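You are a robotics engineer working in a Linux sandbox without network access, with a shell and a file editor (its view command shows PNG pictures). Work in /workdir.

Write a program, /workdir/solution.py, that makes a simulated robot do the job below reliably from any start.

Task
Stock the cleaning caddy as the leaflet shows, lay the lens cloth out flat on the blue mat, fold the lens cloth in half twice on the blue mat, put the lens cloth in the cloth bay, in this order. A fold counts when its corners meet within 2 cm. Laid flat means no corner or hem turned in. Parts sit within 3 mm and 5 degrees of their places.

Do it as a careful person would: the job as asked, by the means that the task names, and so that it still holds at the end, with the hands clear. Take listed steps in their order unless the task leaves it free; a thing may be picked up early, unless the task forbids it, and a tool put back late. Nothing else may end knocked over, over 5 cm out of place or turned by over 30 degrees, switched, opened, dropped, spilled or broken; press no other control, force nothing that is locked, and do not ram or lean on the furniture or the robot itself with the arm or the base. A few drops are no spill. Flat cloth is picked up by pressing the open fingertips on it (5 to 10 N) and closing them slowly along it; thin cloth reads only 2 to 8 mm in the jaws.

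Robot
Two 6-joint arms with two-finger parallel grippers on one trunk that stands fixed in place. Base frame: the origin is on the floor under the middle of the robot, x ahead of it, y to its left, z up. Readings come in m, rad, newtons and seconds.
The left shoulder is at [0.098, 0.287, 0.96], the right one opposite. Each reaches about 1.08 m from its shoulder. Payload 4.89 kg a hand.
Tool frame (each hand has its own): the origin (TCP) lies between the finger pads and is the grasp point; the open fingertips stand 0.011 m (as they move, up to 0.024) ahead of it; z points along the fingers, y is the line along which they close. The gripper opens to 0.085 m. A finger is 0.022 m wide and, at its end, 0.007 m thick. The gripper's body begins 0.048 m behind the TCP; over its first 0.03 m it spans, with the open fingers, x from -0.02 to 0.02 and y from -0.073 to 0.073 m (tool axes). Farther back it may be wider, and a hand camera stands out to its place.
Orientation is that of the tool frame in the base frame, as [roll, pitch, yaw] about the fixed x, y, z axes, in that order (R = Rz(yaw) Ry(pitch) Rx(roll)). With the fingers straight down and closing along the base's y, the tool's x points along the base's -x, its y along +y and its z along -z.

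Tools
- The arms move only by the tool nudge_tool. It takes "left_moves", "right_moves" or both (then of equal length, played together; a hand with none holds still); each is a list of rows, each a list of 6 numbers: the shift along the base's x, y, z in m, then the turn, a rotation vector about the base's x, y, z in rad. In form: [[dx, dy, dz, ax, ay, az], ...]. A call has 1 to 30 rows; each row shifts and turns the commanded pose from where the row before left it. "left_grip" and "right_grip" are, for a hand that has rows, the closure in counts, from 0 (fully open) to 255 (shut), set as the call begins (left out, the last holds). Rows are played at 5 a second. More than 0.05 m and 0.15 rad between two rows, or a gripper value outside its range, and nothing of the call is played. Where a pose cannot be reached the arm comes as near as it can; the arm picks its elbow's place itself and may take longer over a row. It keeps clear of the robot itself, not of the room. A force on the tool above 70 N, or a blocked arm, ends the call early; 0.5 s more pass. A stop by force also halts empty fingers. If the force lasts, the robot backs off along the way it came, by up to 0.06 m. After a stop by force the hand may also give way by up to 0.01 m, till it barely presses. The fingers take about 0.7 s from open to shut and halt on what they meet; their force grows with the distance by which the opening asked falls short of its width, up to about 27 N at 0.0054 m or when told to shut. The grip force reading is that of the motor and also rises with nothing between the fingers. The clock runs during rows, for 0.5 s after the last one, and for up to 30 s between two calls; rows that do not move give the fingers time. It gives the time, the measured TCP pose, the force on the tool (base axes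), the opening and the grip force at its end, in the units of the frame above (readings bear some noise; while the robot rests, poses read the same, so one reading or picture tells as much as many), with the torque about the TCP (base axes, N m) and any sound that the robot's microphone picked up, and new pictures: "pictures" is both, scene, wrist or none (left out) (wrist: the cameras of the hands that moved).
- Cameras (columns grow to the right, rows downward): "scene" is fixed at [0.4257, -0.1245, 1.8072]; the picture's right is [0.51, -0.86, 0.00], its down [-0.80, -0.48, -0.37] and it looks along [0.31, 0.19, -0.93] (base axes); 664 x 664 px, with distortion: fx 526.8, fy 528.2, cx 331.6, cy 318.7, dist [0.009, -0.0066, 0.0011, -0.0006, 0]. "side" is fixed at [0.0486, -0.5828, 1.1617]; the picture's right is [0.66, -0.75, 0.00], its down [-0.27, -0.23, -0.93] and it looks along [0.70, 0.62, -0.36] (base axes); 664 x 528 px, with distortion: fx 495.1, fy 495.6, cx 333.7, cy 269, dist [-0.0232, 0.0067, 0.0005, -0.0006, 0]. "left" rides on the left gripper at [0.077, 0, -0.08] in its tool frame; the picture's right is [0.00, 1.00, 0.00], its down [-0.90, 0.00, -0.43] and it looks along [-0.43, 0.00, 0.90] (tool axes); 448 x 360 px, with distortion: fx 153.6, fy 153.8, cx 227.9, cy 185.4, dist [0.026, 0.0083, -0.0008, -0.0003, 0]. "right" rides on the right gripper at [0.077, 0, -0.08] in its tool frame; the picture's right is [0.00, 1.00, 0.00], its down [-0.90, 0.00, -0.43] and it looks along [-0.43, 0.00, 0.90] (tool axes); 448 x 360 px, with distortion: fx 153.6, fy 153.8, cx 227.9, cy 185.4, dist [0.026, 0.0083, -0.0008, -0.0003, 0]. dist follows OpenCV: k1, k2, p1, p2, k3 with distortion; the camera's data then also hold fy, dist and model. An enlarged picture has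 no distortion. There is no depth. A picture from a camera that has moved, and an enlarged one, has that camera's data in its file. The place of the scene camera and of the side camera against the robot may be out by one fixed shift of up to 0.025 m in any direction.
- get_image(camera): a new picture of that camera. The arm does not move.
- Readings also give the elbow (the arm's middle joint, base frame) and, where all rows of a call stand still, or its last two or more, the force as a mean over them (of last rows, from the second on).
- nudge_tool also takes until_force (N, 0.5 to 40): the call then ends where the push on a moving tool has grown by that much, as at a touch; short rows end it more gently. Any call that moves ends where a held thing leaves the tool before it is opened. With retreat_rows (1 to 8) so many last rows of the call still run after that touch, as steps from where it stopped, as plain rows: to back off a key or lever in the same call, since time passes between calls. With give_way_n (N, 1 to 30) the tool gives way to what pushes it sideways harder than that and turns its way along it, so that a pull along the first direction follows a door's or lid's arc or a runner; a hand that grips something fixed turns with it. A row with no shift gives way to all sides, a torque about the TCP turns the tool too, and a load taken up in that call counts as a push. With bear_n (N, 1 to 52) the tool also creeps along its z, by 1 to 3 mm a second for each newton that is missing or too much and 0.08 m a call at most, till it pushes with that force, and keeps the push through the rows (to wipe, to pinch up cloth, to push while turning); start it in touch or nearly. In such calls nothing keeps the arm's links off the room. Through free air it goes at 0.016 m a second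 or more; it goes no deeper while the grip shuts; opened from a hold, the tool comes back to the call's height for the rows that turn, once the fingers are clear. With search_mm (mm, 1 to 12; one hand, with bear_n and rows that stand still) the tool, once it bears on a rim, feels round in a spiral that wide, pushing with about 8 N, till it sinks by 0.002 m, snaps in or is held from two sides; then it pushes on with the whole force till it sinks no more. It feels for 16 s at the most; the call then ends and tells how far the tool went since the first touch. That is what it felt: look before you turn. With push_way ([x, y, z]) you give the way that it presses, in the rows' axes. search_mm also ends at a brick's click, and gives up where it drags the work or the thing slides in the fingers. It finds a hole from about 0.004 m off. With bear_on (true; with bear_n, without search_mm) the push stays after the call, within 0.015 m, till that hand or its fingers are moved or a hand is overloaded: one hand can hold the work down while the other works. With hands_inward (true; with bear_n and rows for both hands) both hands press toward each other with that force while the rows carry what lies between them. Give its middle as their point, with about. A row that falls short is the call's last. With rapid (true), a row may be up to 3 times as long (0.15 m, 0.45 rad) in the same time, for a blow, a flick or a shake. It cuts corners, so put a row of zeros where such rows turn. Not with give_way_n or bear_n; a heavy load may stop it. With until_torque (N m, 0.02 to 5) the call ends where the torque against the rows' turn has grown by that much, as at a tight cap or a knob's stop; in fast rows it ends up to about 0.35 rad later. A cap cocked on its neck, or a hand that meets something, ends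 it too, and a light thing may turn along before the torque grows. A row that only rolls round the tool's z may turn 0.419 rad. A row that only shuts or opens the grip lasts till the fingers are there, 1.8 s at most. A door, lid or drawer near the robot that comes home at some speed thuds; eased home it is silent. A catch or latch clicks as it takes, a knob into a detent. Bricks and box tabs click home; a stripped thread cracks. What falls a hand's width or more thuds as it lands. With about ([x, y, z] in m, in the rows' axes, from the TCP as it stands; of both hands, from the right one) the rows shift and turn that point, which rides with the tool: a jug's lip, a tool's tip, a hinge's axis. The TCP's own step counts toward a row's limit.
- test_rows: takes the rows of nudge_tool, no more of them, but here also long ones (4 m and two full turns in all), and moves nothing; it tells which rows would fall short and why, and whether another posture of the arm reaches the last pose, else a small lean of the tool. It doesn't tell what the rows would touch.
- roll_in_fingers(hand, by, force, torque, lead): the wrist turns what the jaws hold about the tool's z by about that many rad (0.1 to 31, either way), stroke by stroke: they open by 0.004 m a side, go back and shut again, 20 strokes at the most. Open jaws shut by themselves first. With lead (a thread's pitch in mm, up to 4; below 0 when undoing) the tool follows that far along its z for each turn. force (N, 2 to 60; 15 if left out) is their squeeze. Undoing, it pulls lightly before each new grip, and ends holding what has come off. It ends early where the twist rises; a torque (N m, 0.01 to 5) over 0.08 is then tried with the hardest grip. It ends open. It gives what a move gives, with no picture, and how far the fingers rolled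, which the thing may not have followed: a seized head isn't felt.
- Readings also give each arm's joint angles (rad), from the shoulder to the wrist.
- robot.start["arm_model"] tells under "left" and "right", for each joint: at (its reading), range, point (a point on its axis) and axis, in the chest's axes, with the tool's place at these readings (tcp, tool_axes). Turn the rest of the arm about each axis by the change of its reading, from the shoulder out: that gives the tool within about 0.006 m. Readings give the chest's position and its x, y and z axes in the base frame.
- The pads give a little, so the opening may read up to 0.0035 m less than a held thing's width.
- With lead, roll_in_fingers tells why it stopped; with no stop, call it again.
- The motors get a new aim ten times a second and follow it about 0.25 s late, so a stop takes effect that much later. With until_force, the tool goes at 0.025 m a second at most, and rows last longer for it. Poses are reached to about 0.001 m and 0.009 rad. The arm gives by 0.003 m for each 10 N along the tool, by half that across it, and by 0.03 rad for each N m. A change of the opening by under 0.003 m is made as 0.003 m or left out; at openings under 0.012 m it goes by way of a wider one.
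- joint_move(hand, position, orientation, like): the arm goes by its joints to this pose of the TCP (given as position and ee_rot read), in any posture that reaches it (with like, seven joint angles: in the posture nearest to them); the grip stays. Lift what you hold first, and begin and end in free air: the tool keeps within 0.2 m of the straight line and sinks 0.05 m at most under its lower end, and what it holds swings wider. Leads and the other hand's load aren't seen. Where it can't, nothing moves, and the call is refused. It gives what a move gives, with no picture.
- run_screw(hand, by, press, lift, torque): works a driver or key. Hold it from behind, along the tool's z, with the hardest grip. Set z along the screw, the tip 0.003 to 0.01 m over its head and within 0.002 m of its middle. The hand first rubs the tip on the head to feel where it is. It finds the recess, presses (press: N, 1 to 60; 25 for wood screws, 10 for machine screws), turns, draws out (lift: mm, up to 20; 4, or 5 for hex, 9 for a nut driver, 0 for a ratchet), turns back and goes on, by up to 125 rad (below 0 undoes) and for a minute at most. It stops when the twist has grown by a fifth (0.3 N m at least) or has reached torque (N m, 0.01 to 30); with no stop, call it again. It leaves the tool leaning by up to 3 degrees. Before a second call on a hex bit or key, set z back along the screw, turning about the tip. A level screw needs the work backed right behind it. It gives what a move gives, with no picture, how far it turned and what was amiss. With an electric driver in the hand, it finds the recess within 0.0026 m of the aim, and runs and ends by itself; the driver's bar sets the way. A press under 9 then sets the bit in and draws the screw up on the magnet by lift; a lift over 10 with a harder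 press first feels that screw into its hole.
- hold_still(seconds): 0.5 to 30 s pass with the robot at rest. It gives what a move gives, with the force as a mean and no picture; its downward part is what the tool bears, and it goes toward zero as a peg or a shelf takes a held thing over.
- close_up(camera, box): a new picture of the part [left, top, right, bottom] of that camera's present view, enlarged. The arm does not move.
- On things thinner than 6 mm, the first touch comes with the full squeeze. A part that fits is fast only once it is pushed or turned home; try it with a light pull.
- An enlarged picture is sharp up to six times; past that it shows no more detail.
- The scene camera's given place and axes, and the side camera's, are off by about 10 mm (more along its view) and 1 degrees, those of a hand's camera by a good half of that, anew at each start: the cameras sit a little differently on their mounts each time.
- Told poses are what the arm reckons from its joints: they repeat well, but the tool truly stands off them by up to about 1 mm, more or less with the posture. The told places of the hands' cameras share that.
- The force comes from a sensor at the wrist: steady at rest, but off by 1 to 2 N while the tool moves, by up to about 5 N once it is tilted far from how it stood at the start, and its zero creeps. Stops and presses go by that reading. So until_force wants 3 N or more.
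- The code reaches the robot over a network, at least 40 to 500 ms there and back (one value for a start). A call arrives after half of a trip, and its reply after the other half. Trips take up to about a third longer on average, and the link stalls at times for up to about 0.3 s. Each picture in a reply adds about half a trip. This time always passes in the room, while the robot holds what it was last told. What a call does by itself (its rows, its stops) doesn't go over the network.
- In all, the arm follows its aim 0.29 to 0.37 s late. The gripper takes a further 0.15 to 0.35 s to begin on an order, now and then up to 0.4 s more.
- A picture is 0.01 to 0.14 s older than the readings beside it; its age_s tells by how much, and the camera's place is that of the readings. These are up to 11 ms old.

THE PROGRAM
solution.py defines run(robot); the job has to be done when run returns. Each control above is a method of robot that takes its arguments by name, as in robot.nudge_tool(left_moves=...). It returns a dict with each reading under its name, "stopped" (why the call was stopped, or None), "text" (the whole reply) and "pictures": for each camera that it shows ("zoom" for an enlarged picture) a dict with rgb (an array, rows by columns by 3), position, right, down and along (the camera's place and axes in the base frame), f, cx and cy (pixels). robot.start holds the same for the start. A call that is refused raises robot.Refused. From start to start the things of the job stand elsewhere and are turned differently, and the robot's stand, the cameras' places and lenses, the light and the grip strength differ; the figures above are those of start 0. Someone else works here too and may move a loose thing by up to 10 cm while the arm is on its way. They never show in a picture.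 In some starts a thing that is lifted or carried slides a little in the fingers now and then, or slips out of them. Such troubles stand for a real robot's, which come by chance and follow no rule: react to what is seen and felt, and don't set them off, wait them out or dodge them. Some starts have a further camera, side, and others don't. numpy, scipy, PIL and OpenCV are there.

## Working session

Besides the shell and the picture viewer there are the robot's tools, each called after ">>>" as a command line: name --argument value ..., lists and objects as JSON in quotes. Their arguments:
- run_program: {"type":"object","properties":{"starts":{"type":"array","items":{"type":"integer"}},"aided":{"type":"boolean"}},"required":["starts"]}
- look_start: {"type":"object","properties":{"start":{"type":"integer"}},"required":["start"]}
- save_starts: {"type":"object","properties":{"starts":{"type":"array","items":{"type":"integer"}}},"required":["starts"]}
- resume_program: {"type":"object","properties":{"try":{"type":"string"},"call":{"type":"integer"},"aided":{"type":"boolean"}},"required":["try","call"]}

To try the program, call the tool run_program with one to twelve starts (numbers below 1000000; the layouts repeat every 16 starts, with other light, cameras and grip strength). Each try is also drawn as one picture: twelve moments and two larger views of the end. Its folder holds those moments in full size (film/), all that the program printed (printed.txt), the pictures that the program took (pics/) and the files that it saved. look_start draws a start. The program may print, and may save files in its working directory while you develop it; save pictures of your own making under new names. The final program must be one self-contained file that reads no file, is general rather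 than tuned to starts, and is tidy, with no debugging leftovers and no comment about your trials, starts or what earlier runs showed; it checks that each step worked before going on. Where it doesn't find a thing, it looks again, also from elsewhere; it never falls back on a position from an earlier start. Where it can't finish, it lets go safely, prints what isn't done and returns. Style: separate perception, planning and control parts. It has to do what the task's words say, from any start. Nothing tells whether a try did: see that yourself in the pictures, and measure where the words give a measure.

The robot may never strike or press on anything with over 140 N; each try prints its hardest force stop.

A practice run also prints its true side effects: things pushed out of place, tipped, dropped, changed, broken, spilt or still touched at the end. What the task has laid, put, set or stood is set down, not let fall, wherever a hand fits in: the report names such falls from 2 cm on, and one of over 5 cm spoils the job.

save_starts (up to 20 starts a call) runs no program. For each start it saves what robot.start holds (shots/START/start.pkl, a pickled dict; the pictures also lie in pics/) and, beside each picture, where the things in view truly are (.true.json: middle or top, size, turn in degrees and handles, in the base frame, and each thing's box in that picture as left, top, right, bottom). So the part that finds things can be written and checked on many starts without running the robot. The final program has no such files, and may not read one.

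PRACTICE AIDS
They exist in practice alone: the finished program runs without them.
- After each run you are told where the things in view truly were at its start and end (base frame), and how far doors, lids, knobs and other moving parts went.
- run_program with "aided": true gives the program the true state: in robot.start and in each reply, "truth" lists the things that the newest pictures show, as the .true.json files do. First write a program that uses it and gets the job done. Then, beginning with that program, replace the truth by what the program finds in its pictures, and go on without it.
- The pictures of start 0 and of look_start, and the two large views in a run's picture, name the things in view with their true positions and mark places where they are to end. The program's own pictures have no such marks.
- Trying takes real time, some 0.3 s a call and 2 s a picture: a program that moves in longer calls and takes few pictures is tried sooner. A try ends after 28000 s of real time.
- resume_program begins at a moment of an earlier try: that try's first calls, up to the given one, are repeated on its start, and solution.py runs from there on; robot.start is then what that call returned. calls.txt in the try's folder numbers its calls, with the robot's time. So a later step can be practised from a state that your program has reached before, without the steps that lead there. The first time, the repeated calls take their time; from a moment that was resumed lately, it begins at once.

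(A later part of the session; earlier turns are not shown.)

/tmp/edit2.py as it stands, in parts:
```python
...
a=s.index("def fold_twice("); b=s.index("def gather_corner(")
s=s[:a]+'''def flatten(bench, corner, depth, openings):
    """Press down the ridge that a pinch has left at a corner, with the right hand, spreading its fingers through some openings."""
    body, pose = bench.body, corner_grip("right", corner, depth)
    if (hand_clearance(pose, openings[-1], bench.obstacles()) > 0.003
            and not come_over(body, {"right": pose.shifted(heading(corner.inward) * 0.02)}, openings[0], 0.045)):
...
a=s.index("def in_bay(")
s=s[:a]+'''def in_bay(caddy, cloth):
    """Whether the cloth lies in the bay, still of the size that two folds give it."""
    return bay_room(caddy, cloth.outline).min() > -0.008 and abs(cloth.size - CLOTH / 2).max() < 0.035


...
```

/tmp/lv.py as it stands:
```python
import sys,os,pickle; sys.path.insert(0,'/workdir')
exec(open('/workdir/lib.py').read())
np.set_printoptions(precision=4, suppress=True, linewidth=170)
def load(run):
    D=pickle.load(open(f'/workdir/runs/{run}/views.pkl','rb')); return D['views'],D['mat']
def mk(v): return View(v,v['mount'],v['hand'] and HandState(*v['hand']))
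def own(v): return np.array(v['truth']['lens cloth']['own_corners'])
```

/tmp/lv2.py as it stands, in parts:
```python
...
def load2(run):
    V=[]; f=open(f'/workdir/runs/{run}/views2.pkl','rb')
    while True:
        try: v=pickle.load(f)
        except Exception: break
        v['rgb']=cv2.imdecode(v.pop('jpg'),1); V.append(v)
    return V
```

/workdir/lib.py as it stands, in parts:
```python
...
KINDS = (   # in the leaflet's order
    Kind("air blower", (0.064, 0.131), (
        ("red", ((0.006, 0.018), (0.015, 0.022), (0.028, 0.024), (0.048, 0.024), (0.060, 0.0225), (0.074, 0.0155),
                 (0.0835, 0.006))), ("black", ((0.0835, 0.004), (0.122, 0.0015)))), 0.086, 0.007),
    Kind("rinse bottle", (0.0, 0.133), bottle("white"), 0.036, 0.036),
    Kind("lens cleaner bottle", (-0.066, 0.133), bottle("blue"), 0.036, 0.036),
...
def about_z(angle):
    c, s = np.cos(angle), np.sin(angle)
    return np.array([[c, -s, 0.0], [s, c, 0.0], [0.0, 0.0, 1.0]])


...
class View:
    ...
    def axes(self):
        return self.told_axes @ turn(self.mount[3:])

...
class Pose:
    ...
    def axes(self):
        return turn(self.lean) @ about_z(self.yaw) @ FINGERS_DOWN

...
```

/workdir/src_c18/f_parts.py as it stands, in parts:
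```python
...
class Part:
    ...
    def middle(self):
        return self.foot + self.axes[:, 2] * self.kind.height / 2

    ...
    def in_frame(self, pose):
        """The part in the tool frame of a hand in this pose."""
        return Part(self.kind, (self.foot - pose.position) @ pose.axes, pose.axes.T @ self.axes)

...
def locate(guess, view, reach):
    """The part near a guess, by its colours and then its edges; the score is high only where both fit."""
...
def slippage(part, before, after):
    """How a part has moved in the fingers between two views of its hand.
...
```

View /tmp/a.png

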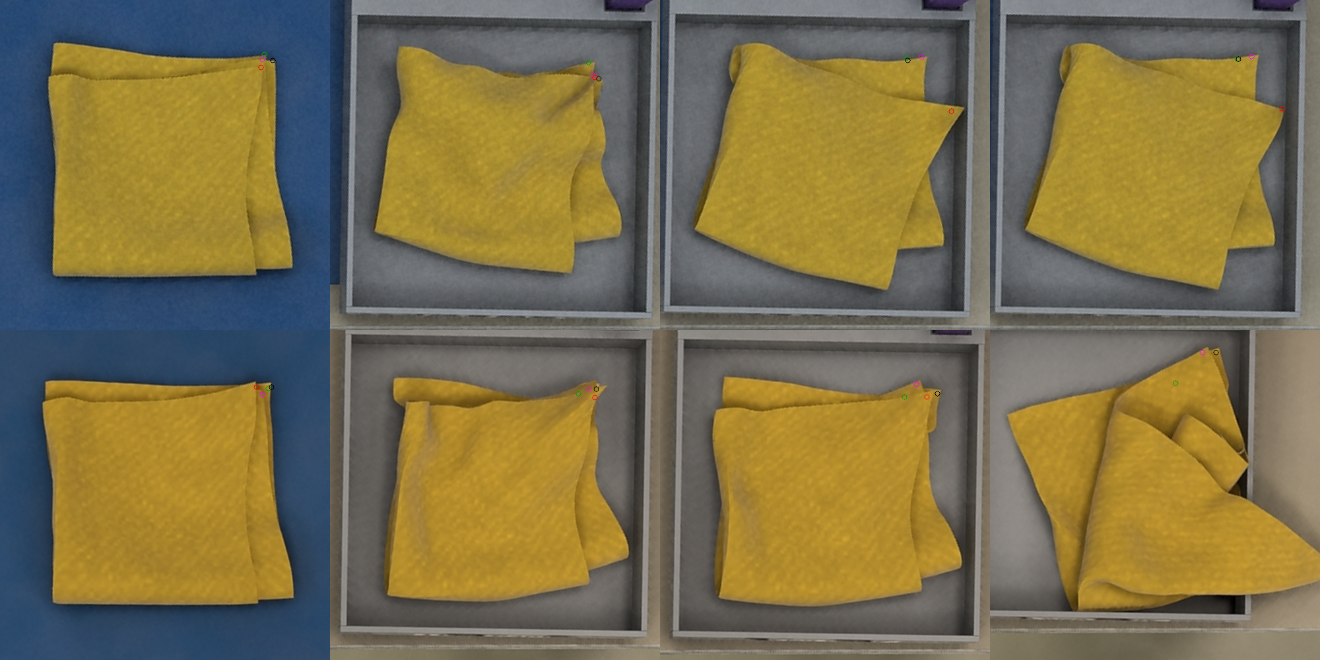

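```bash
cd /workdir; sed -n '330,336p;362,374p' runs/054_start236/calls.txt | cut -c1-330; cat src/s_control.py
```

```text
330 619.6 s nudge_tool
331 621.1 s nudge_tool
332 626.0 s nudge_tool
333 626.3 s get_image
334 626.8 s close_up
335 628.2 s nudge_tool
336 628.5 s get_image
362 678.5 s nudge_tool
363 680.0 s nudge_tool
364 681.3 s nudge_tool
365 682.8 s nudge_tool
366 684.7 s nudge_tool
367 686.4 s nudge_tool
368 687.7 s nudge_tool
369 689.5 s nudge_tool
370 691.0 s nudge_tool
371 695.4 s nudge_tool
372 695.7 s get_image
373 696.2 s close_up
374 697.5 s nudge_tool

# ---------------------------------------------------------------- control: hands and cameras

class Trouble(Exception):
    """A step that did not work and cannot be put right."""


class Body:
    """The robot's hands and cameras, with their newest readings."""

    def __init__(self, robot):
        self.robot = robot
        self.readings = dict(robot.start)
        self.mounts = {camera: np.zeros(6) for camera in MOUNT_ERROR}
        self.first_views = {camera: self.view(camera) for camera in self.mounts}

    def note(self, reply):
        self.readings.update({key: value for key, value in reply.items() if key.startswith(HANDS)})
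        return reply

    def state(self, hand):
        axes = Rotation.from_euler("xyz", self.readings[hand + "_ee_rot"]).as_matrix()
        return HandState(np.array(self.readings[hand + "_position"], float), axes, self.opening(hand))

    def pose(self, hand):
        state = self.state(hand)
        across = np.cross(-UP, state.axes[:, 2])
        lean = unit(across) * np.arctan2(norm(across), -state.axes[2, 2])
        yaw = bearing(-(turn(-lean) @ state.axes)[:, 0])
        return Pose(state.position, usable_yaw(hand, state.position, yaw), lean)

    def tip(self, hand):
        return self.pose(hand).tip

    def opening(self, hand):
        return self.readings[hand + "_opening"]

    def force(self, hand):
        return np.array(self.readings[hand + "_force"], float)

    def view(self, camera, point=None, radius=None):
        """A new picture; with a point, an enlarged one of what lies within the radius round it."""
        hand = self.state(camera) if camera in HANDS else None
        if point is None:
            picture = self.robot.get_image(camera=camera)["pictures"][camera]
        else:
            first = self.first_views[camera]
            if hand:
                point = first.hand.position + first.hand.axes @ hand.axes.T @ (point - hand.position)
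            picture = self.robot.close_up(camera=camera, box=first.box(point, radius))["pictures"]["zoom"]
        return View(picture, self.mounts[camera], hand)

    def play(self, rows, openings=None, **options):
        """Play rows for one hand or both; gives the reason if they were stopped."""
        grips = {hand + "_grip": int(np.clip(round(255 * (1 - opening / STROKE)), 0, 255))
                 for hand, opening in (openings or {}).items()}
        for first in range(0, max(map(len, rows.values())), 30):
            moves = {hand + "_moves": np.asarray(part[first:first + 30], float).tolist() for hand, part in rows.items()}
            reply = self.note(self.robot.nudge_tool(**moves, **grips, **options))
            if reply["stopped"]:
                return reply["stopped"]
        return None

    def rows_for(self, ways, step, spin):
        """Rows that take each hand through its list of poses, the hands in time with each other."""
        rows = {hand: [] for hand in ways}
        now = {hand: self.pose(hand) for hand in ways}
        for poses in zip(*ways.values()):
            goal = dict(zip(ways, poses))
            count = int(max(max(norm(goal[h].position - now[h].position) / step,
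                                np.hypot(goal[h].yaw - now[h].yaw, norm(goal[h].lean - now[h].lean)) / spin)
                            for h in ways)) + 1
            for hand in ways:
                between = [now[hand].toward(goal[hand], k / count) for k in range(count + 1)]
                rows[hand] += [np.r_[b.position - a.position, Rotation.from_matrix(b.axes @ a.axes.T).as_rotvec()]
                               for a, b in zip(between, between[1:])]
            now = goal
        return rows

    def move(self, ways, openings=None, step=0.045, spin=0.14, rest=0, **options):
        """Take the hands through their poses; gives the reason if they did not get there."""
        rows = self.rows_for(ways, step, spin)
        stopped = self.play({hand: part + [np.zeros(6)] * rest for hand, part in rows.items()}, openings, **options)
        if not stopped and any(norm(self.pose(hand).position - ways[hand][-1].position) > 0.015 for hand in ways):
            return "the arm fell short"
        return stopped

    def shift(self, shifts, count, openings=None, **options):
        rows = {hand: [np.r_[np.asarray(shift, float) / count, 0, 0, 0]] * count for hand, shift in shifts.items()}
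        return self.play(rows, openings, **options)

    def stay(self, hands, count=1, openings=None, **options):
        return self.shift({hand: np.zeros(3) for hand in hands}, count, openings, **options)

    def jaws(self, openings):
        return self.stay(openings, 1, openings)

    def travel(self, goals, openings=None):
        """Take the hands straight to their goals, one after the other if they would meet."""
        for hands in order_of_going({hand: self.pose(hand) for hand in HANDS}, goals):
            stopped = self.move({hand: [goals[hand]] for hand in hands}, openings and {hand: openings[hand] for hand in hands})
            if stopped:
                return stopped
        return None

    def park(self, hands=HANDS):
        """Up, and back to where the arms hide nothing from the scene camera."""
        low = {hand: self.pose(hand) for hand in hands if self.tip(hand)[2] < 0.9}
        if low:
            self.move({hand: [tips_at(hand, at(now.tip, 0.92), now.yaw, now.lean)] for hand, now in low.items()})
        return self.travel({hand: parked(hand) for hand in hands})
```

```bash
cd /workdir && for s in 228 229; do echo == $s; sed -n '/handle_cloth/,$p' runs/054_start$s/log.txt | grep -v "^    corner\|^    (" | cut -c1-150 | head -90; done
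```

```text
== 228
[143 197] > handle_cloth
[147 203] caddy 0.98 [ 0.7096 -0.0959 -0.0042] mat [ 0.8181 -0.0762 -0.003   0.7419]
[147 203]  > move_caddy
    shut 0.004 [ 0.8068 -0.1099  0.7524]
[161 242] caddy 0.89 [ 0.7558 -0.4561 -1.3843] mat [ 0.8181 -0.0762 -0.003   0.7419]
    shut 0.004 [ 0.7234 -0.3617  0.75  ]
[175 262] caddy 0.89 [ 0.7772 -0.4558 -1.5621] mat [ 0.8181 -0.0762 -0.003   0.7419]
[178 264] t1 x spread 0.313 open 0.35 chords [0.035 0.229 0.249 0.233] size [0.225 0.248] flat False 
[178 264]  > open_by_flap
[186 274]   > take_corner
    shut 0.0024 [0.8876 0.3442 0.7499]
   PINCH True [0.0024] Al[9 9 6]
[196 291] t2 x spread 0.418 open 0.46 chords [0.273 0.186 0.128 0.227] size [0.223 0.282] flat False 
[200 298]   > take_corner
    shut 0.0 [0.788  0.1261 0.7518]
    shut 0.002 [0.7895 0.1273 0.7508]
   PINCH True [0.002] Br[21  9  6]
[211 328]   > lay_by_corners
[222 358] t3 r1 spread 0.916 open 0.97 chords [0.297 0.28  0.275 0.286] size [0.297 0.314] flat False 
[222 358]  > smooth
[237 385] t4 r1 spread 0.930 open 0.98 chords [0.291 0.286 0.287 0.289] size [0.302 0.307] flat False 
[237 385]  > smooth
[252 415] t5 r1 spread 0.950 open 1.0 chords [0.293 0.285 0.29  0.293] size [0.304 0.311] flat False 
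[252 415]  > lay_again
   PINCH True [0.002, 0.0024] Dl[ 0  1 -1] Cr[ 6  4 13]
[260 428]   > lay_by_corners
[270 450] t6 r1 spread 0.888 open 0.95 chords [0.274 0.283 0.28  0.271] size [0.287 0.308] flat False 
[270 450]  > smooth
[285 474] t7 r1 spread 0.917 open 0.98 chords [0.282 0.282 0.293 0.283] size [0.298 0.301] flat False 
[285 474]  > smooth
   [296 497] stopped: stopped in row 3 (right hand): the held thing left the tool; the commanded pose is now the measured 
[300 505] t8 r1 spread 0.948 open 0.99 chords [0.286 0.283 0.298 0.287] size [0.3   0.313] flat False 
[300 505]  > lay_again
   [307 521] stopped: stopped in row 1 (left hand): the held thing left the tool; the commanded pose is now the measured o
   PINCH False [0.0352, 0.0348]
[316 535] t9 r1 spread 0.929 open 0.98 chords [0.287 0.285 0.286 0.285] size [0.301 0.31 ] flat False 
[316 535]  > smooth
[331 565] t10 r1 spread 0.955 open 1.0 chords [0.29  0.281 0.293 0.293] size [0.304 0.309] flat False 
[331 565]  > smooth
[346 598] t11 r1 spread 0.965 open 1.0 chords [0.29  0.285 0.298 0.29 ] size [0.304 0.316] flat False 
[346 598]  > lay_again
   PINCH True [0.0015, 0.002] Al[1 2 1] Dr[0 1 0]
[355 620]   > lay_by_corners
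[365 642] t12 r1 spread 0.916 open 0.97 chords [0.286 0.286 0.268 0.279] size [0.292 0.309] flat False 
[365 642]  > smooth
[380 667] t13 r1 spread 0.944 open 1.0 chords [0.284 0.288 0.289 0.293] size [0.299 0.321] flat False 
[380 667]  > smooth
[395 694] t14 r1 spread 0.936 open 0.99 chords [0.282 0.29  0.283 0.289] size [0.298 0.309] flat False 
[395 694]  > lay_again
   [401 707] stopped: stopped in row 1 (right hand): the held thing left the tool; the commanded pose is now the measured 
   PINCH False [0.0356, 0.0348]
[409 718] t15 r1 spread 0.896 open 0.96 chords [0.269 0.285 0.291 0.276] size [0.297 0.3  ] flat False 
[409 718]  > smooth
[424 742] t16 r1 spread 0.917 open 0.97 chords [0.28  0.292 0.294 0.274] size [0.299 0.308] flat False 
[424 742]  > smooth
[439 767] t17 r1 spread 0.884 open 0.93 chords [0.277 0.282 0.28  0.277] size [0.288 0.303] flat False 
[439 767]  > lay_again
   PINCH True [0.0029, 0.002] Dl[2 1 5] Cr[-9  8 21]
[447 783]   > lay_by_corners
[457 804] t18 r1 spread 0.880 open 0.93 chords [0.267 0.293 0.295 0.274] size [0.298 0.304] flat False 
[457 804]  > lay_again
   PINCH False [0.0356, 0.0352]
[471 829] t19 r1 spread 0.880 open 0.94 chords [0.294 0.284 0.273 0.277] size [0.298 0.306] flat False 
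[471 829]  > lay_again
   PINCH True [0.0024, 0.0029] Dl[ 6 -4  3] Cr[ 2  1 15]
[479 845]   > lay_by_corners
[489 866] t20 r1 spread 0.841 open 0.9 chords [0.279 0.297 0.271 0.263] size [0.285 0.304] flat False 
[489 866]  > smooth
EXC time is up
[497 880] > give_up
END [886.0, 499]
MAT [ 0.8181 -0.0762 -0.003   0.7419] -0.22049999999999992 rss 269.012
== 229
[141 245] > handle_cloth
[145 251] caddy 0.93 [ 0.7081 -0.0968 -0.0065] mat [ 0.8182 -0.0763 -0.0021  0.7416]
[145 251]  > move_caddy
    shut 0.004 [ 0.8062 -0.1122  0.7529]
[159 296] caddy 0.88 [ 0.761  -0.4542 -1.421 ] mat [ 0.8182 -0.0763 -0.0021  0.7416]
    shut 0.004 [ 0.7326 -0.3586  0.7513]
[173 321] caddy 0.88 [ 0.7767 -0.456  -1.5636] mat [ 0.8182 -0.0763 -0.0021  0.7416]
[176 324] t1 x spread 0.315 open 0.35 chords [0.039 0.232 0.249 0.228] size [0.225 0.249] flat False 
[176 324]  > open_by_flap
[184 338]   > take_corner
    shut 0.0008 [0.8876 0.3461 0.7518]
    shut 0.0023 [0.8866 0.345  0.7496]
   PINCH True [0.0023] Al[12 10  2]
[198 368] t2 x spread 0.408 open 0.46 chords [0.275 0.193 0.12  0.218] size [0.219 0.28 ] flat False 
[202 377]   > take_corner
    shut 0.0 [0.7907 0.1296 0.7531]
    shut 0.0013 [0.7924 0.1299 0.7525]
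   PINCH True [0.0013] Br[  6  -4 -15]
[213 407]   > lay_by_corners
   [214 413] stopped: stopped in row 22 (right hand): the held thing left the tool; the commanded pose is now the measured
   follow failed [0.0023, 0.0]
[214 413]  > trail_out
[223 438] t3 x spread 0.404 open 0.45 chords [0.057 0.38  0.336 0.137] size [0.143 0.415] flat False 
[223 438]  > open_by_diagonal
   PINCH True [0.0036] Al[ 3 24  0]
[230 458]   > trail_out
[235 472] t4 x spread 0.439 open 0.48 chords [0.064 0.351 0.307 0.17 ] size [0.165 0.391] flat False 
   PINCH True [0.0032] Cr[  1 -11  19]
[251 510] t5 x spread 0.401 open 0.47 chords [0.134 0.154 0.24  0.376] size [0.19  0.379] flat False 
   PINCH True [0.0105] Br[24 -3 14] Dr[36 19 -9]
[258 526]   > lay_by_corners
[268 549] t6 r1 spread 0.869 open 0.92 chords [0.277 0.27  0.293 0.295] size [0.296 0.308] flat False 
[268 549]  > lay_again
   PINCH True [0.0021, 0.0032] Dl[-1  1 -1] Cr[ 2  3 18]
[276 568]   > lay_by_corners
[286 592] t7 r1 spread 0.882 open 0.93 chords [0.275 0.289 0.269 0.276] size [0.291 0.294] flat False 
[286 592]  > smooth
[301 621] t8 r1 spread 0.906 open 0.95 chords [0.283 0.288 0.279 0.267] size [0.294 0.298] flat False 
[301 621]  > smooth
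[316 651] t9 r1 spread 0.934 open 0.99 chords [0.283 0.295 0.291 0.271] size [0.3   0.315] flat False 
[316 651]  > lay_again
   PINCH True [0.0027, 0.0017] Al[ 6  6 -5] Br[-3  3  1]
[324 670]   > lay_by_corners
[334 695] t10 r1 spread 0.899 open 0.95 chords [0.284 0.281 0.289 0.286] size [0.3   0.301] flat True 
[334 695]  > smooth
[349 725] t11 r1 spread 0.930 open 0.98 chords [0.283 0.285 0.29  0.287] size [0.302 0.312] flat True 
[349 725]  > smooth
[364 758] t12 r1 spread 0.944 open 1.0 chords [0.281 0.292 0.291 0.29 ] size [0.304 0.314] flat False 
[364 758]  > lay_again
   [366] text: clock: 769.5 left_position: [0.9476, 0.0623, 0.8551] left_ee_rot: [3.131, -0.416, 0.508] left_force: [-0.3, -0.1, 0.0] left_wrist_torqu
   come_over the arm fell short
   [367] text: clock: 770.7 left_position: [0.9475, 0.0622, 0.8583] left_ee_rot: [3.131, -0.416, 0.508] left_force: [-0.4, -0.1, -0.1] left_wrist_torq
[371 780] t13 r1 spread 0.944 open 1.0 chords [0.282 0.292 0.291 0.291] size [0.304 0.314] flat False 
[371 780]  > smooth
[386 808] t14 r1 spread 0.958 open 1.0 chords [0.284 0.289 0.294 0.294] size [0.305 0.311] flat True 
[386 808]  > fold_once
   PINCH True [0.0023, 0.0017] Dl[-1 15 -1] Cr[ 0 -4  0]
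   hem off [-0.013  0.007  0.   ] width 0.289
[408 854] t15 f1 spread 0.464 open 0.5 chords [0.293 0.133 0.299 0.144] size [0.147 0.314] flat False 
GAP f1   D-A (  7   2   0) C-B ( -3   9 -10)
   overhang [0.0169 0.0195]
[408 854]  > flatten
   tip z -0.1 lean 0.00
[418 877]  > fold_again
   overhang [0.0169 0.0195]
EXC time is up
[419 881] > give_up
END [882.4, 420]
MAT [ 0.8182 -0.0763 -0.0021  0.7416] -0.22099999999999992 rss 273.64
```

```bash
cd /workdir && cat src/h_cloth.py | sed -n 1,125p; python3 - <<'E'
import cv2,glob,numpy as np
def g(s,n): return cv2.resize(cv2.imread(glob.glob(f'runs/054_start{s}/t{n}[a-z]*.png')[0])[50:450,50:450],(400,400))
rows=[np.hstack([g(228,n) for n in (3,5,8,10)]),np.hstack([g(228,n) for n in (11,13,14)]+[g(229,12)])]
cv2.imwrite('/tmp/a.png',np.vstack(rows))
E
```

```text
# ---------------------------------------------------------------- perception: the cloth

class Plan:
    """A view laid out on a level plane, a millimetre a cell; rows run along x and columns along y."""
    CELL = 0.001

    def __init__(self, view, middle, radius):
        steps = np.arange(-radius, radius, self.CELL)
        self.origin = middle - [radius, radius, 0]
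        pixels = view.pixel(middle + np.stack(np.meshgrid(steps, steps, [0], indexing="ij"), axis=-1)[:, :, 0])
        self.rgb = view.sample(pixels) * view.shows(pixels)[..., None]

    def points(self, cells):
        return self.origin + self.CELL * np.column_stack([cells, np.zeros(len(cells))])


def yellow(rgb):
    red, green, blue = np.moveaxis(cv2.GaussianBlur(rgb, (0, 0), 1.0), -1, 0)
    return ((np.minimum(red, green) - blue) / (red + green + blue + 20) > 0.15) & (green > 0.68 * red)


def evenly(outline, step):
    """A closed outline, smoothed, counter-clockwise and with its points one step apart."""
    outline = uniform_filter1d(outline, 3, axis=0, mode="wrap")
    if np.cross(outline, np.roll(outline, -1, axis=0))[:, 2].sum() < 0:
        outline = outline[::-1]
    closed = np.vstack([outline, outline[:1]])
    lengths = np.r_[0, np.cumsum(norm(np.diff(closed, axis=0)))]
    return np.column_stack([np.interp(np.arange(0, lengths[-1], step), lengths, c) for c in closed.T])


def side_axes(side):
    """The directions along a side of the cloth, counter-clockwise, and across it into the cloth."""
    along = unit(side[-len(side) // 6] - side[len(side) // 6])
    return along, np.cross(UP, along)


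@dataclass
class Corner:
    """A sharp place of the cloth's outline."""
    point: np.ndarray
    inward: float       # the direction that halves it
    angle: float = np.pi / 2
    notch: float = 0.0  # how sharply the outline bends in beside it, as it does where one layer lies across another
    side: int = 1       # 1 if the notch follows it counter-clockwise round the cloth, else -1
    unfolded: np.ndarray = None     # the shift that would take it back over the next edge, if that is the fold of its flap

    @property
    def turned(self):
        return self.notch > 0.6


class Cloth:
    """The cloth as it shows from above."""
    STEP = 0.002

    def __init__(self, plan, cells):
        self.outline = evenly(plan.points(cells), self.STEP)
        mask = cv2.fillPoly(np.zeros(plan.rgb.shape[:2], np.uint8), [cells[:, ::-1].astype(np.int32)], 1)
        self.middle = plan.points(np.argwhere(mask)).mean(axis=0)
        self.spread = mask.sum() * plan.CELL ** 2 / CLOTH ** 2

    def bends(self, length):
        """How far the outline turns at each point, over a length to either side; above 0 at a corner, below at a notch."""
        count = round(length / self.STEP)
        before, after = self.outline - np.roll(self.outline, count, axis=0), np.roll(self.outline, -count, axis=0) - self.outline
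        return wrap(bearing(after.T) - bearing(before.T))

    def at(self, index):
        return np.take(self.outline, index, axis=0, mode="wrap")

    @cached_property
    def tips(self):
        """The outline's sharp places, as indices."""
        bends = self.bends(0.01)
        return np.flatnonzero((bends > 0.8) & (bends == maximum_filter1d(bends, 11, mode="wrap")))

    def corner(self, index):
        bends = self.bends(0.008)
        runs = {side: 1 + ((side * (self.tips - index) - 1) % len(self.outline)).min() for side in (1, -1)}
        notches = {side: -np.take(bends, index + side * np.arange(min(runs[side], 13)), mode="wrap").min() for side in runs}
        side = max(notches, key=notches.get)
        point, end = self.at(index), index - side * min(runs[-side], 75)
        across = np.cross(UP, unit(self.at(end - side * 40) - self.at(end - side * 5)))
        before, after = (unit(self.at(index + k * 5) - self.at(index + k)) for k in (-1, 1))
        return Corner(point, bearing(before + after), np.arccos(before @ after), notches[side], side,
                      2 * across * ((self.at(end - side * 5) - point) @ across))

    def tip(self, index):
        """A point of the outline, taken as a corner."""
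        return Corner(self.at(index), bearing(sum(unit(self.at(index + k) - self.at(index)) for k in (-15, 15))))

    def far_tip(self, point):
        return self.tip(norm(self.outline - point).argmax())

    @cached_property
    def corners(self):
        """The four points of the outline that span the most, as indices in the outline's order."""
        hull = np.sort(cv2.convexHull(self.outline[:, :2].astype(np.float32), returnPoints=False)[:, 0])
        points = self.outline[hull]
        ways = points[None] - points[:, None]
        areas = np.cross(ways[:, :, None], ways[:, None])[..., 2]
        a, b = np.unravel_index(np.ptp(areas, axis=2).argmax(), ways.shape[:2])
        return np.sort(hull[[a, b, areas[a, b].argmin(), areas[a, b].argmax()]])

    @cached_property
    def sides(self):
        """The outline from each of the four corners to the next."""
        ends = [*self.corners, self.corners[0] + len(self.outline)]
        return [self.at(range(a, b + 1)) for a, b in zip(ends, ends[1:])]

    def side(self, direction):
        """The side that faces a direction."""
        return max(self.sides, key=lambda side: side.mean(axis=0) @ direction)

    def blunt(self, point):
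        """Whether the outline lacks a sharp corner at a point, as it does where the corner is turned in."""
        return self.bends(0.016)[norm(self.outline - point) < 0.007].max() < 1.08

    @cached_property
    def size(self):
        """The short and the long side of the smallest rectangle round it."""
        return np.sort(cv2.minAreaRect(self.outline[:, :2].astype(np.float32))[1])

    @property
```

View /tmp/a.png

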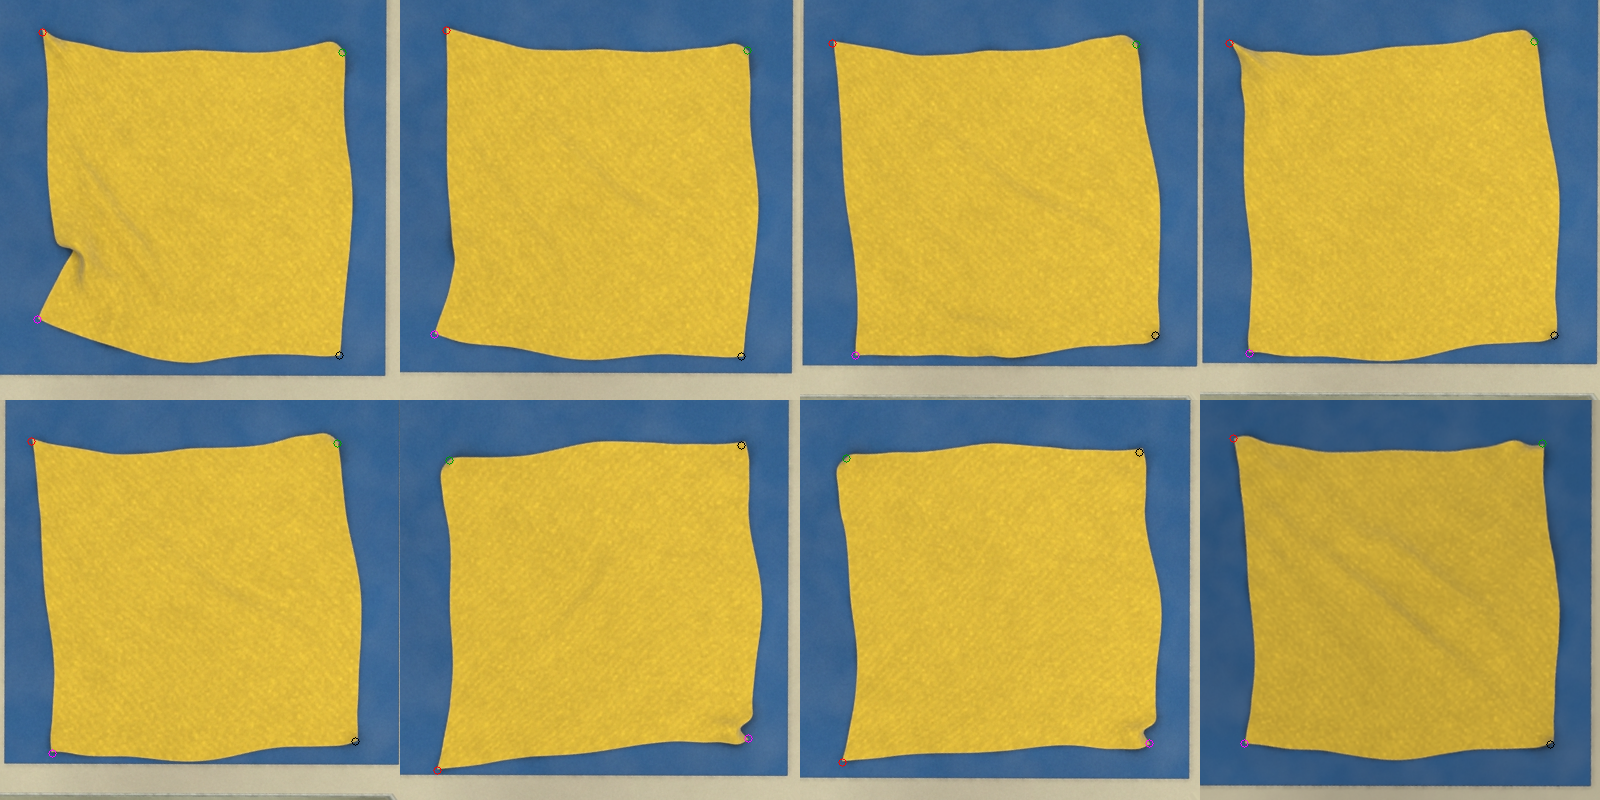

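```bash
cd /workdir && sed -n 125,150p src/h_cloth.py; sed -n '/^def locate/,$p' src/f_parts.py; sed -n '133,149p' runs/054_start230/calls.txt | tr '\n' ';'; ls runs/054_start230/pics | sed -n '40,75p' | tr '\n' ' '; cat /tmp/lv2.py; cat dev/dbg2.py
```

```text
    @property
    def square(self):
        """Whether all four corners show, each in its place."""
        return all(norm(side[0] - side[-1]) > 0.268 and not self.blunt(side[0]) for side in self.sides)

    @property
    def flat(self):
        return self.spread > 0.89 and self.square

    def folded(self, times):
        """Whether the outline is that of the cloth folded in half so many times."""
        excess = self.size - CLOTH / np.array([2, times])
        return -0.02 < excess.min() and excess.max() < 0.026 and self.spread * CLOTH ** 2 > 0.8 * self.size.prod()

    def unmoved(self, view, point):
        """Whether another view shows the cloth's edge near a point at the same place."""
        inward = np.cross(UP, unit(np.roll(self.outline, -3, axis=0) - np.roll(self.outline, 3, axis=0)))
        near = norm(self.outline - point) < 0.06
        inner, outer = (cloth_share(view, (self.outline + offset * inward)[near]) for offset in (0.012, -0.015))
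        return inner - outer > 0.25

    def edge(self, point, direction):
        """Where the way from a point along a direction last leaves the cloth."""
        offsets = self.outline - point
        aside = abs(offsets @ np.cross(UP, direction))
        return point + direction * (offsets @ direction)[aside <= max(self.STEP, aside.min())].max()
def locate(guess, view, reach):
    """The part near a guess, by its colours and then its edges; the score is high only where both fit."""
    part = match_colours(guess, view, reach) if reach > 0.005 else guess
    turns = part.kind.length or not part.upright
    motions = np.eye(6)[[0, 1, 5] if turns else [0, 1]]
    for share in (1.0, 0.3):
        twist, support = align(view, *visible_outline(part, view), part.foot, motions,
                               share * np.array([0.006, 0.006, 0.15])[:len(motions)])
        part = part.moved(twist)
    part.score = support * match_colours(part, view, 0.0).score
    return part


def colour_spots(view, colour, width, count):
    """The pixels round which a colour stands out most in patches of about that width."""
    likeness = cv2.resize(view.likeness(colour), None, fx=0.5, fy=0.5, interpolation=cv2.INTER_AREA)
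    spots = cv2.GaussianBlur(likeness, (0, 0), width / 8) - cv2.GaussianBlur(likeness, (0, 0), width / 3)
    peaks = np.argwhere((spots == cv2.dilate(spots, np.ones((int(width / 2) | 1,) * 2))) & (spots > 0.06))
    return peaks[np.argsort(-spots[tuple(peaks.T)])[:count], ::-1] * 2 + 0.5


def attitudes(kind, lying):
    """The turns in which a part can rest, each with the height of its foot's middle over the floor."""
    if not lying:
        return [(about_z(yaw), 0.0) for yaw in (np.arange(12) * np.pi / 12 if kind.length else [0.0])]
    on_side = turn([0, np.pi / 2, 0])
    rests = [(on_side, kind.radius)] + [(on_side @ about_z(np.pi / 2), kind.length / 2)] * bool(kind.length)
    return [(about_z(yaw) @ axes, lift) for axes, lift in rests for yaw in np.arange(24) * np.pi / 12]


def search(kind, view, floor, allowed, lying=False):
    """The best match for a part anywhere in the view where `allowed` holds, or None."""
    width = 0.03 * view.scale(view.on_plane(view.size / 2, floor))
    marks = {colour: (rings[0][0] + rings[-1][0]) / 2 if lying else rings[-1][0] - 0.004
             for colour, rings in kind.pieces if colour not in ("metal", "glass")}
    rough = []
    for colour, height in marks.items():
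        spots = [spot for spot in colour_spots(view, colour, width, 20)
                 if allowed(view.on_plane(spot, floor + (kind.radius if lying else height)))]
        for spot in spots[:8 // len(marks) + 2]:
            guesses = [Part(kind, view.on_plane(spot, floor + lift + height * axes[2, 2]) - height * axes[:, 2], axes)
                       for axes, lift in attitudes(kind, lying)]
            rough += sorted((match_colours(guess, view, 0.025) for guess in guesses), key=worst_last)[:1 + 2 * lying]
            if colour == "white" and not lying:
                rough.append(match_colours(guesses[0], view, 0.0))
    found = [locate(part, view, 0.005) for part in sorted(rough, key=worst_last)[:10 + 6 * lying] if part.score > 0.4]
    return min((part for part in found if allowed(part.middle)), key=worst_last, default=None)


def worst_last(match):
    return -match.score


def clear_of_fingers(points, view):
    """Which points a hand's camera sees past its fingers."""
    points, eye = ((place - view.hand.position) @ view.hand.axes for place in (points, view.place))
    _, y, z = (eye + (points - eye) * ((eye[0] - FINGER / 2) / (eye[0] - points[:, :1]))).T
    return (points[:, 0] > FINGER / 2) | (z > TIP + 0.002) | (abs(y) < view.hand.opening / 2 - 0.001)


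def slippage(part, before, after):
    """How a part has moved in the fingers between two views of its hand.

    `part` is as it stood in the first view. Gives it in the tool frame; the score tells how well its place is known.
    """
    points, normals = part.skin(0.0012)
    points = points[(np.sum(normals * unit(before.place - points), axis=1) > 0.3) & clear_of_fingers(points, before)
                    & before.shows(before.pixel(points))]
    points = points[::len(points) // 700 + 1]
    outline = visible_outline(part, before)[0]
    outline = outline[clear_of_fingers(outline, before) & before.shows(before.pixel(outline))]
    closing, along = before.hand.axes[:, 1], part.axes[:, 2]
    motions = np.array([np.r_[np.cross(closing, along), 0, 0, 0], np.r_[along, 0, 0, 0], np.r_[0, 0, 0, closing]])
    carry = after.hand.axes @ before.hand.axes.T

    def pattern(view, pixels, blur):
        values = view.sample(pixels, view.detail(blur, 0.004 * view.scale(view.hand.position)))
        values = values - values.mean(axis=-2, keepdims=True)
        return values / np.sqrt(np.sum(values ** 2 + 0.02 ** 2, axis=(-2, -1), keepdims=True))

    def scores(amounts, blur):
        twists = amounts @ motions
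        turns = carry @ turn(twists[:, 3:])
        on_skin, on_outline = (after.pixel((spots - before.hand.position) @ turns.transpose(0, 2, 1)
                                           + (after.hand.position + twists[:, :3] @ carry.T)[:, None])
                               for spots in (points, outline))
        alike = np.sum(pattern(after, on_skin, blur) * pattern(before, before.pixel(points), blur), axis=(1, 2))
        return (alike + after.sample(on_outline, after.steepness(blur)).mean(axis=1)) / 2 - 4 * abs(amounts[:, 0])

    def grid(*ranges):
        return np.array(list(product(*ranges)))

    rough = grid(np.arange(-3, 4) * 0.002, np.arange(-14, 2) * 0.002, np.arange(-8, 9) * 0.06)
    guesses = np.vstack([rough[np.argsort(-scores(rough, 4.0))[:8]], np.zeros(3)])
    for share, blur in ((0.5, 2.5), (0.5, 2.5), (0.25, 1.5), (0.25, 1.5), (0.12, 1.5)):
        nearby = guesses[:, None] + share * grid(*[range(-2, 3)] * 3) * [0.002, 0.002, 0.06]
        merits = scores(nearby.reshape(-1, 3), blur).reshape(len(guesses), -1)
        guesses = nearby[np.arange(len(guesses)), merits.argmax(axis=1)]
    best, merit = guesses[merits.max(axis=1).argmax()], merits.max()
    if merit < scores(grid([-0.0004, 0, 0.0004], [-0.001, 0, 0.001], [-0.01, 0, 0.01]), 1.5).max() + 0.06:
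        best = np.zeros(3)
    return replace(part.moved(best @ motions, before.hand.position).in_frame(before.hand), score=merit)


133 230.2 s close_up;134 232.6 s nudge_tool;135 232.9 s close_up;136 235.2 s nudge_tool;137 237.0 s nudge_tool;138 237.4 s close_up;139 240.4 s nudge_tool;140 240.7 s close_up;141 245.1 s nudge_tool;142 245.4 s close_up;143 246.1 s get_image;144 247.7 s nudge_tool;145 249.6 s nudge_tool;146 251.2 s nudge_tool;147 252.8 s nudge_tool;148 253.2 s close_up;149 255.0 s nudge_tool;027_right.png 043_scene.json 043_scene.png 044_zoom.json 044_zoom.png 047_zoom.json 047_zoom.png 050_zoom.json 050_zoom.png 053_zoom.json 053_zoom.png 055_zoom.json 055_zoom.png 056_left.json 056_left.png 063_zoom.json 063_zoom.png 065_zoom.json 065_zoom.png 069_zoom.json 069_zoom.png 072_zoom.json 072_zoom.png 074_zoom.json 074_zoom.png 077_zoom.json 077_zoom.png 078_left.json 078_left.png 084_zoom.json 084_zoom.png 086_zoom.json 086_zoom.png 090_zoom.json 090_zoom.png 092_zoom.json exec(open('/tmp/lv.py').read())
def load2(run):
    V=[]; f=open(f'/workdir/runs/{run}/views2.pkl','rb')
    while True:
        try: v=pickle.load(f)
        except Exception: break
        v['rgb']=cv2.imdecode(v.pop('jpg'),1); V.append(v)
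    return V

import builtins, os, pickle, time
np.set_printoptions(precision=4, suppress=True, linewidth=170)
_log=open('log.txt','w')
def log(*a): builtins.print(*a,file=_log,flush=True)
def variant(): return int(os.getcwd().split('start')[-1].split('_')[0])//16
TRUTH={}; CLOCK=[0,0]
class Spy:
    def __init__(s,r): s._r=r; s.start=r.start; s.Refused=r.Refused; s._n(r.start)
    limit=staticmethod(lambda x:0)
    def _n(s,x):
        for t in x.get('truth') or []: TRUTH[t['name']]=t
        if 'clock' in x: CLOCK[0]=x['clock']
        if x.get('stopped') and 'as much as was asked' not in x['stopped']: log('   [%d %.0f] stopped:'%(CLOCK[1],CLOCK[0]),x['stopped'][:100])
        s.limit(x)
        s.text=x.get('text','')
        if 'short' in s.text and not x.get('stopped'): log('   [%d] text:'%CLOCK[1],s.text[:400].replace('\n',' '))
        return x
    def __getattr__(s,n):
        f=getattr(s._r,n)
        def g(**k): CLOCK[1]+=1; return s._n(f(**k))
        return g
def own(): return np.array(TRUTH['lens cloth']['own_corners'])
def cl(tag=''):
    t=TRUTH['lens cloth']; log('[%d %.0f]'%(CLOCK[1],CLOCK[0]),tag,'cloth',t['own_corners'],t.get('lies_open'),t.get('top_z'))
def save(name,v): cv2.imwrite(name+'.png',v.rgb[:,:,::-1].astype(np.uint8))
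def topview(v,P,rad,z=0.744,n=500):
    a=np.linspace(rad,-rad,n); X,Y=np.meshgrid(P[0]+a,P[1]+a,indexing='ij')
    return v.sample(v.pixel(np.stack([X,Y,X*0+z],-1))).astype(np.uint8)
def top(b,name,P,rad=0.25):
    v=b.view('scene',P,rad*1.2); cl(name); cv2.imwrite(name+'.png',topview(v,P,rad)[:,:,::-1])
def wz(b,name,h='left'): save(name,b.view(h,b.tip(h),0.05))
def err(p,tag):
    t=TRUTH[p.kind.name]; log('[%d %.0f]'%(CLOCK[1],CLOCK[0]),tag,p.kind.name,'%.2f'%p.score,np.round((p.foot+p.axes[:,2]*p.kind.height/2-t['centre'])*1000,1),'tilt',t['tilt'])
def cad(b,tag,goal=None):
    t=TRUTH['cleaning caddy']; c=b.caddy
    log('[%d %.0f]'%(CLOCK[1],CLOCK[0]),tag,'caddy %.2f'%c.score,c.pose,'top %.4f'%c.top,'err',np.round((c.pose[:2]-t['centre'][:2])*1000,1),round(np.degrees(c.pose[2])-t['yaw'],1),goal)
import collections, resource
VIEWS=collections.deque(maxlen=1)
_view=Body.view
def _v(self,camera,*a):
    v=_view(self,camera,*a); VIEWS.append((CLOCK[1],camera,v))
    pickle.dump(dict(call=CLOCK[1],camera=camera,jpg=cv2.imencode('.png',v.rgb.astype(np.uint8),[cv2.IMWRITE_PNG_COMPRESSION,1])[1],position=v.told_place,right=v.told_axes[:,0],down=v.told_axes[:,1],along=v.told_axes[:,2],f=v.focal[0],fy=v.focal[1],cx=v.centre[0]+.5,cy=v.centre[1]+.5,dist=v.dist,mount=v.mount,hand=v.hand and (v.hand.position,v.hand.axes,v.hand.opening),truth=dict(TRUTH)),_vf); _vf.flush()
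    return v
_vf=open('views2.pkl','wb')
Body.view=_v
def dump(bench=None):
    log('MAT',bench and bench.mat,bench and bench.edge,'rss',resource.getrusage(resource.RUSAGE_SELF).ru_maxrss/1e3)
```

```bash
cd /workdir; cat > /tmp/p.py <<'E'
exec(open('/tmp/lv2.py').read())
V=load2('054_start230')
ims=[]
for v in V:
    if v['call'] in (135,138,140,142,143,148):
        t=v['truth']['lens tissue pack']; print(v['call'],t['centre'],t['tilt'],t['yaw'],v['hand'] and (v['hand'][0].round(4),v['hand'][1][:,2].round(2),v['hand'][2]))
        ims.append(cv2.resize(v['rgb'][:,:,::-1],(420,380)))
cv2.imwrite('/tmp/a.png',np.vstack([np.hstack(ims[:3]),np.hstack(ims[3:])]))
E
python3 /tmp/p.py; cat dev/cz.py
```

```text
135 [0.627, 0.246, 0.776] 0 33.0 (array([0.6289, 0.2474, 0.918 ]), array([-0., -0., -1.]), 0.038)
138 [0.627, 0.246, 0.776] 0 33.0 (array([0.6274, 0.2458, 0.8034]), array([ 0.  ,  0.01, -1.  ]), 0.0216)
140 [0.787, 0.249, 0.799] 0 55.0 (array([0.7869, 0.2488, 0.8261]), array([ 0.01,  0.  , -1.  ]), 0.0216)
142 [0.787, 0.069, 0.825] 0 90.0 (array([0.787 , 0.0688, 0.8547]), array([ 0.,  0., -1.]), 0.0216)
143 [0.787, 0.069, 0.825] 0 90.0 (array([0.787 , 0.0688, 0.8547]), array([ 0.,  0., -1.]), 0.0216)
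148 [0.787, 0.063, 0.793] 28 91.0 (array([0.7869, 0.0672, 0.8797]), array([ 0.  ,  0.11, -0.99]), 0.0304)
NS=[0]
def gaps(tag):
    T=own(); f=lambda v:'(%3.0f %3.0f %3.0f)'%tuple(v*1000); D=norm(T[:,None]-T)
    if D.max()>0.2: log('GAP %-4s'%tag,'D-A',f(T[3]-T[0]),'C-B',f(T[2]-T[1]))
    else: log('GAP %-4s'%tag,'rel B: C',f(T[2]-T[1]),'D',f(T[3]-T[1]),'A',f(T[0]-T[1]),'zB %.0f'%(T[1,2]*1000-742),'max xy %.0f xyz %.0f'%(norm((T[:,None]-T)[...,:2]).max()*1000,D.max()*1000))
def cors(cs,views):
    T=own(); log('[%d %.0f] corners'%(CLOCK[1],CLOCK[0]))
    for c in cs:
        j=norm(T-c.point).argmin(); log('    ',c.point,'in %.0f ang %.0f notch %.2f side %d'%(np.degrees(c.inward),np.degrees(c.angle),c.notch,c.side),c.unfolded[:2],'ABCD'[j],np.round((c.point-T[j])*1000,1) if norm(c.point-T[j])<0.02 else '')

def shot(bench,c):
    v=VIEWS[-1][2]; T=own(); NS[0]+=1
    tag='r1' if c.spread>0.7 else 'f1' if c.folded(1) else ('f2' if bench.caddy is None or caddy_gap(bench.caddy.pose,c.middle[None])>0 else 're') if c.folded(2) else 'x'
    cl(tag); log('   spread %.3f'%c.spread,'chords',np.array([norm(s[0]-s[-1]) for s in c.sides]),'size',c.size,'folds',len(c.folds),'gaps',np.round([norm(T[i]-T[j])*1000 for i,j in ((0,3),(1,2),(0,1),(2,3),(0,2),(1,3))]),'bulge %.3f %.3f'%(c.bulge(-AHEAD),c.bulge(AHEAD)))
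    M=c.middle; r=0.24 if c.size[1]>0.2 else 0.13; im=topview(v,M,r).copy()
    for j,k in enumerate(T): cv2.circle(im,(int((M[1]+r-k[1])*250/r),int((M[0]+r-k[0])*250/r)),4,((255,0,0),(0,160,0),(0,0,0),(255,0,255))[j],1)
    cv2.imwrite('t%d%s.png'%(NS[0],tag),im[:,:,::-1])
```

View /tmp/a.png

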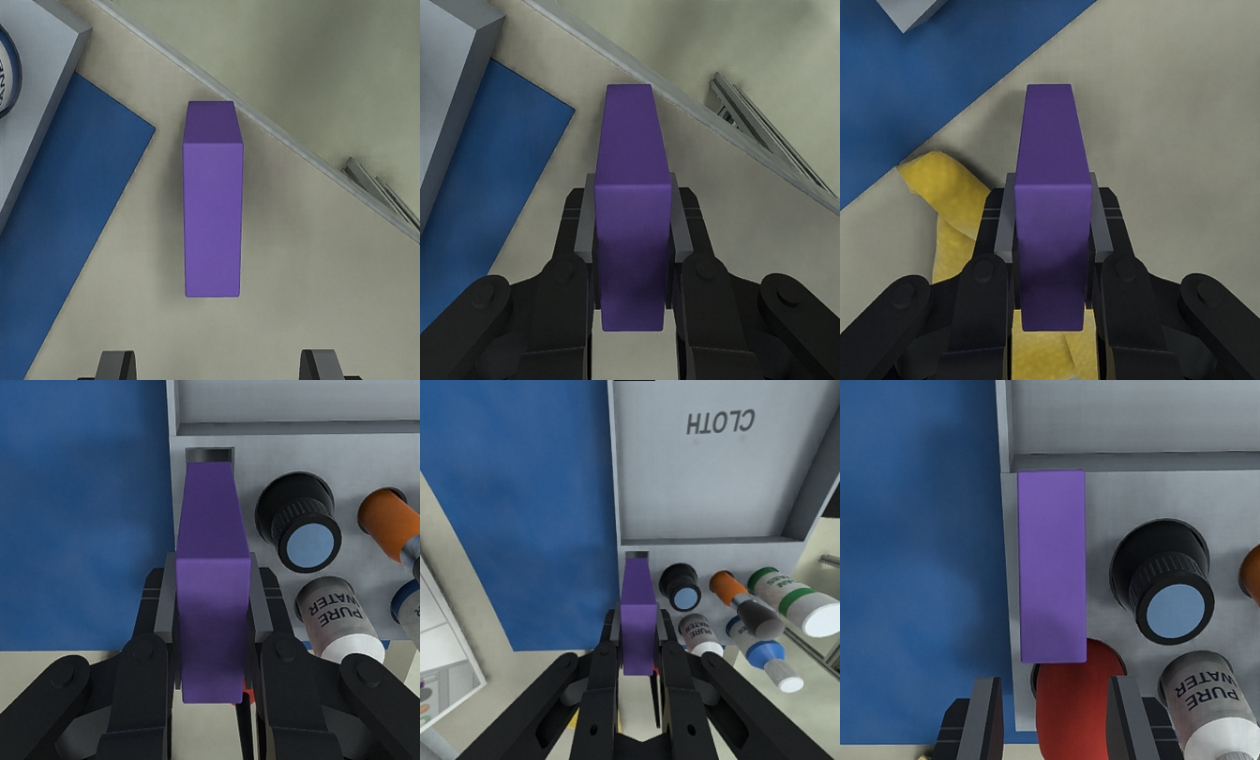

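```bash
cd /workdir && cp -r src src_c19 && cat > /tmp/p.py <<'E'
exec(open('/tmp/lv2.py').read())
import inspect,re
src=open('/workdir/src/f_parts.py').read(); src=src[src.index('def slippage'):]
V={v['call']:v for v in load2('054_start230')}
k=KINDS[-1]
for yaw in (33,123):
  p=Part(k,np.array([0.627,0.246,0.74]),about_z(np.radians(yaw)))
  p=locate(p,mk(V[135]),0.012); print(yaw,p.score,p.foot)
  if p.score<0.5: continue
  b=mk(V[138]); p=replace(p, foot=p.foot - b.hand.axes[:, 1] * p.in_frame(b.hand).middle[1])
  for pen in (0,0.2,0.5):
    exec(src.replace("- 4 * abs(amounts[:, 0])","- 4 * abs(amounts[:, 0]) - %f*abs(amounts[:,2])"%pen))
    h=slippage(p,b,mk(V[142])); print(pen,h.score,h.middle-p.in_frame(b.hand).middle,h.axes[:,2])
seat=Part(k,np.array([0.787,0.0695,0.7465]),about_z(0.0)); print(locate(seat,mk(V[148]),0.004).score)
E
python3 /tmp/p.py; grep -h -B1 -A1 "held True" runs/05[0-4]_*/log.txt | grep -E "held True|seated" | cut -c1-100 | head -70
```

```text
33 0.10993561077573973 [0.6321 0.2427 0.74  ]
123 0.9213304137976964 [0.6279 0.2464 0.74  ]
0 0.5627374987602234 [-0.0005 -0.      0.0035] [-0.005   0.0036 -1.    ]
0.2 0.5627374987602234 [-0.0005 -0.      0.0035] [-0.005   0.0036 -1.    ]
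0.5 0.5627374987602234 [-0.0005 -0.      0.0035] [-0.005   0.0036 -1.    ]
0.46521288521461346
   held True 0.81 [-0.001 -0.     0.004]
   held True 0.62 [-0.    -0.     0.003]
   held True 0.65 [-0.001  0.     0.018]
   held True 0.74 [-0.001  0.     0.018]
   held True 0.60 [-0.002  0.     0.017]
   held True 0.63 [0.001 0.    0.008]
   held True 0.58 [-0.     0.     0.007]
   held True 0.62 [-0.002  0.     0.006]
   held True 0.79 [-0.    -0.     0.003]
   held True 0.85 [-0.     0.     0.003]
[94 145] seated loupe 0.00 [-0.  -0.   0.3] tilt 0
   held True 0.71 [0.001 0.    0.006]
[139 193] seated lens tissue pack 0.00 [-0.  -0.7 -0.2] tilt 0
   held True 0.57 [ 0.003 -0.     0.007]
[148 253] seated lens tissue pack 0.00 [-0.   6.7 -8.6] tilt 28
   held True 0.66 [-0.    -0.     0.004]
   held True 0.63 [ 0.    -0.     0.004]
[81 118] seated rinse bottle 0.00 [-0.4 -1.   1.4] tilt 0
   held True 0.59 [ 0.002 -0.     0.01 ]
[102 164] seated loupe 0.00 [0.9 0.7 0.8] tilt 0
   held True 0.61 [ 0.003 -0.     0.002]
   held True 0.56 [-0.001 -0.     0.006]
[144 278] seated lens tissue pack 0.00 [ 0.4 -0.3  0.7] tilt 0
   held True 0.78 [ 0.014 -0.     0.031]
   held True 0.62 [ 0.007 -0.     0.016]
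   held True 0.65 [ 0.007 -0.     0.014]
[53 83] seated air blower 0.00 [-0.2  0.2  0.3] tilt 0
```

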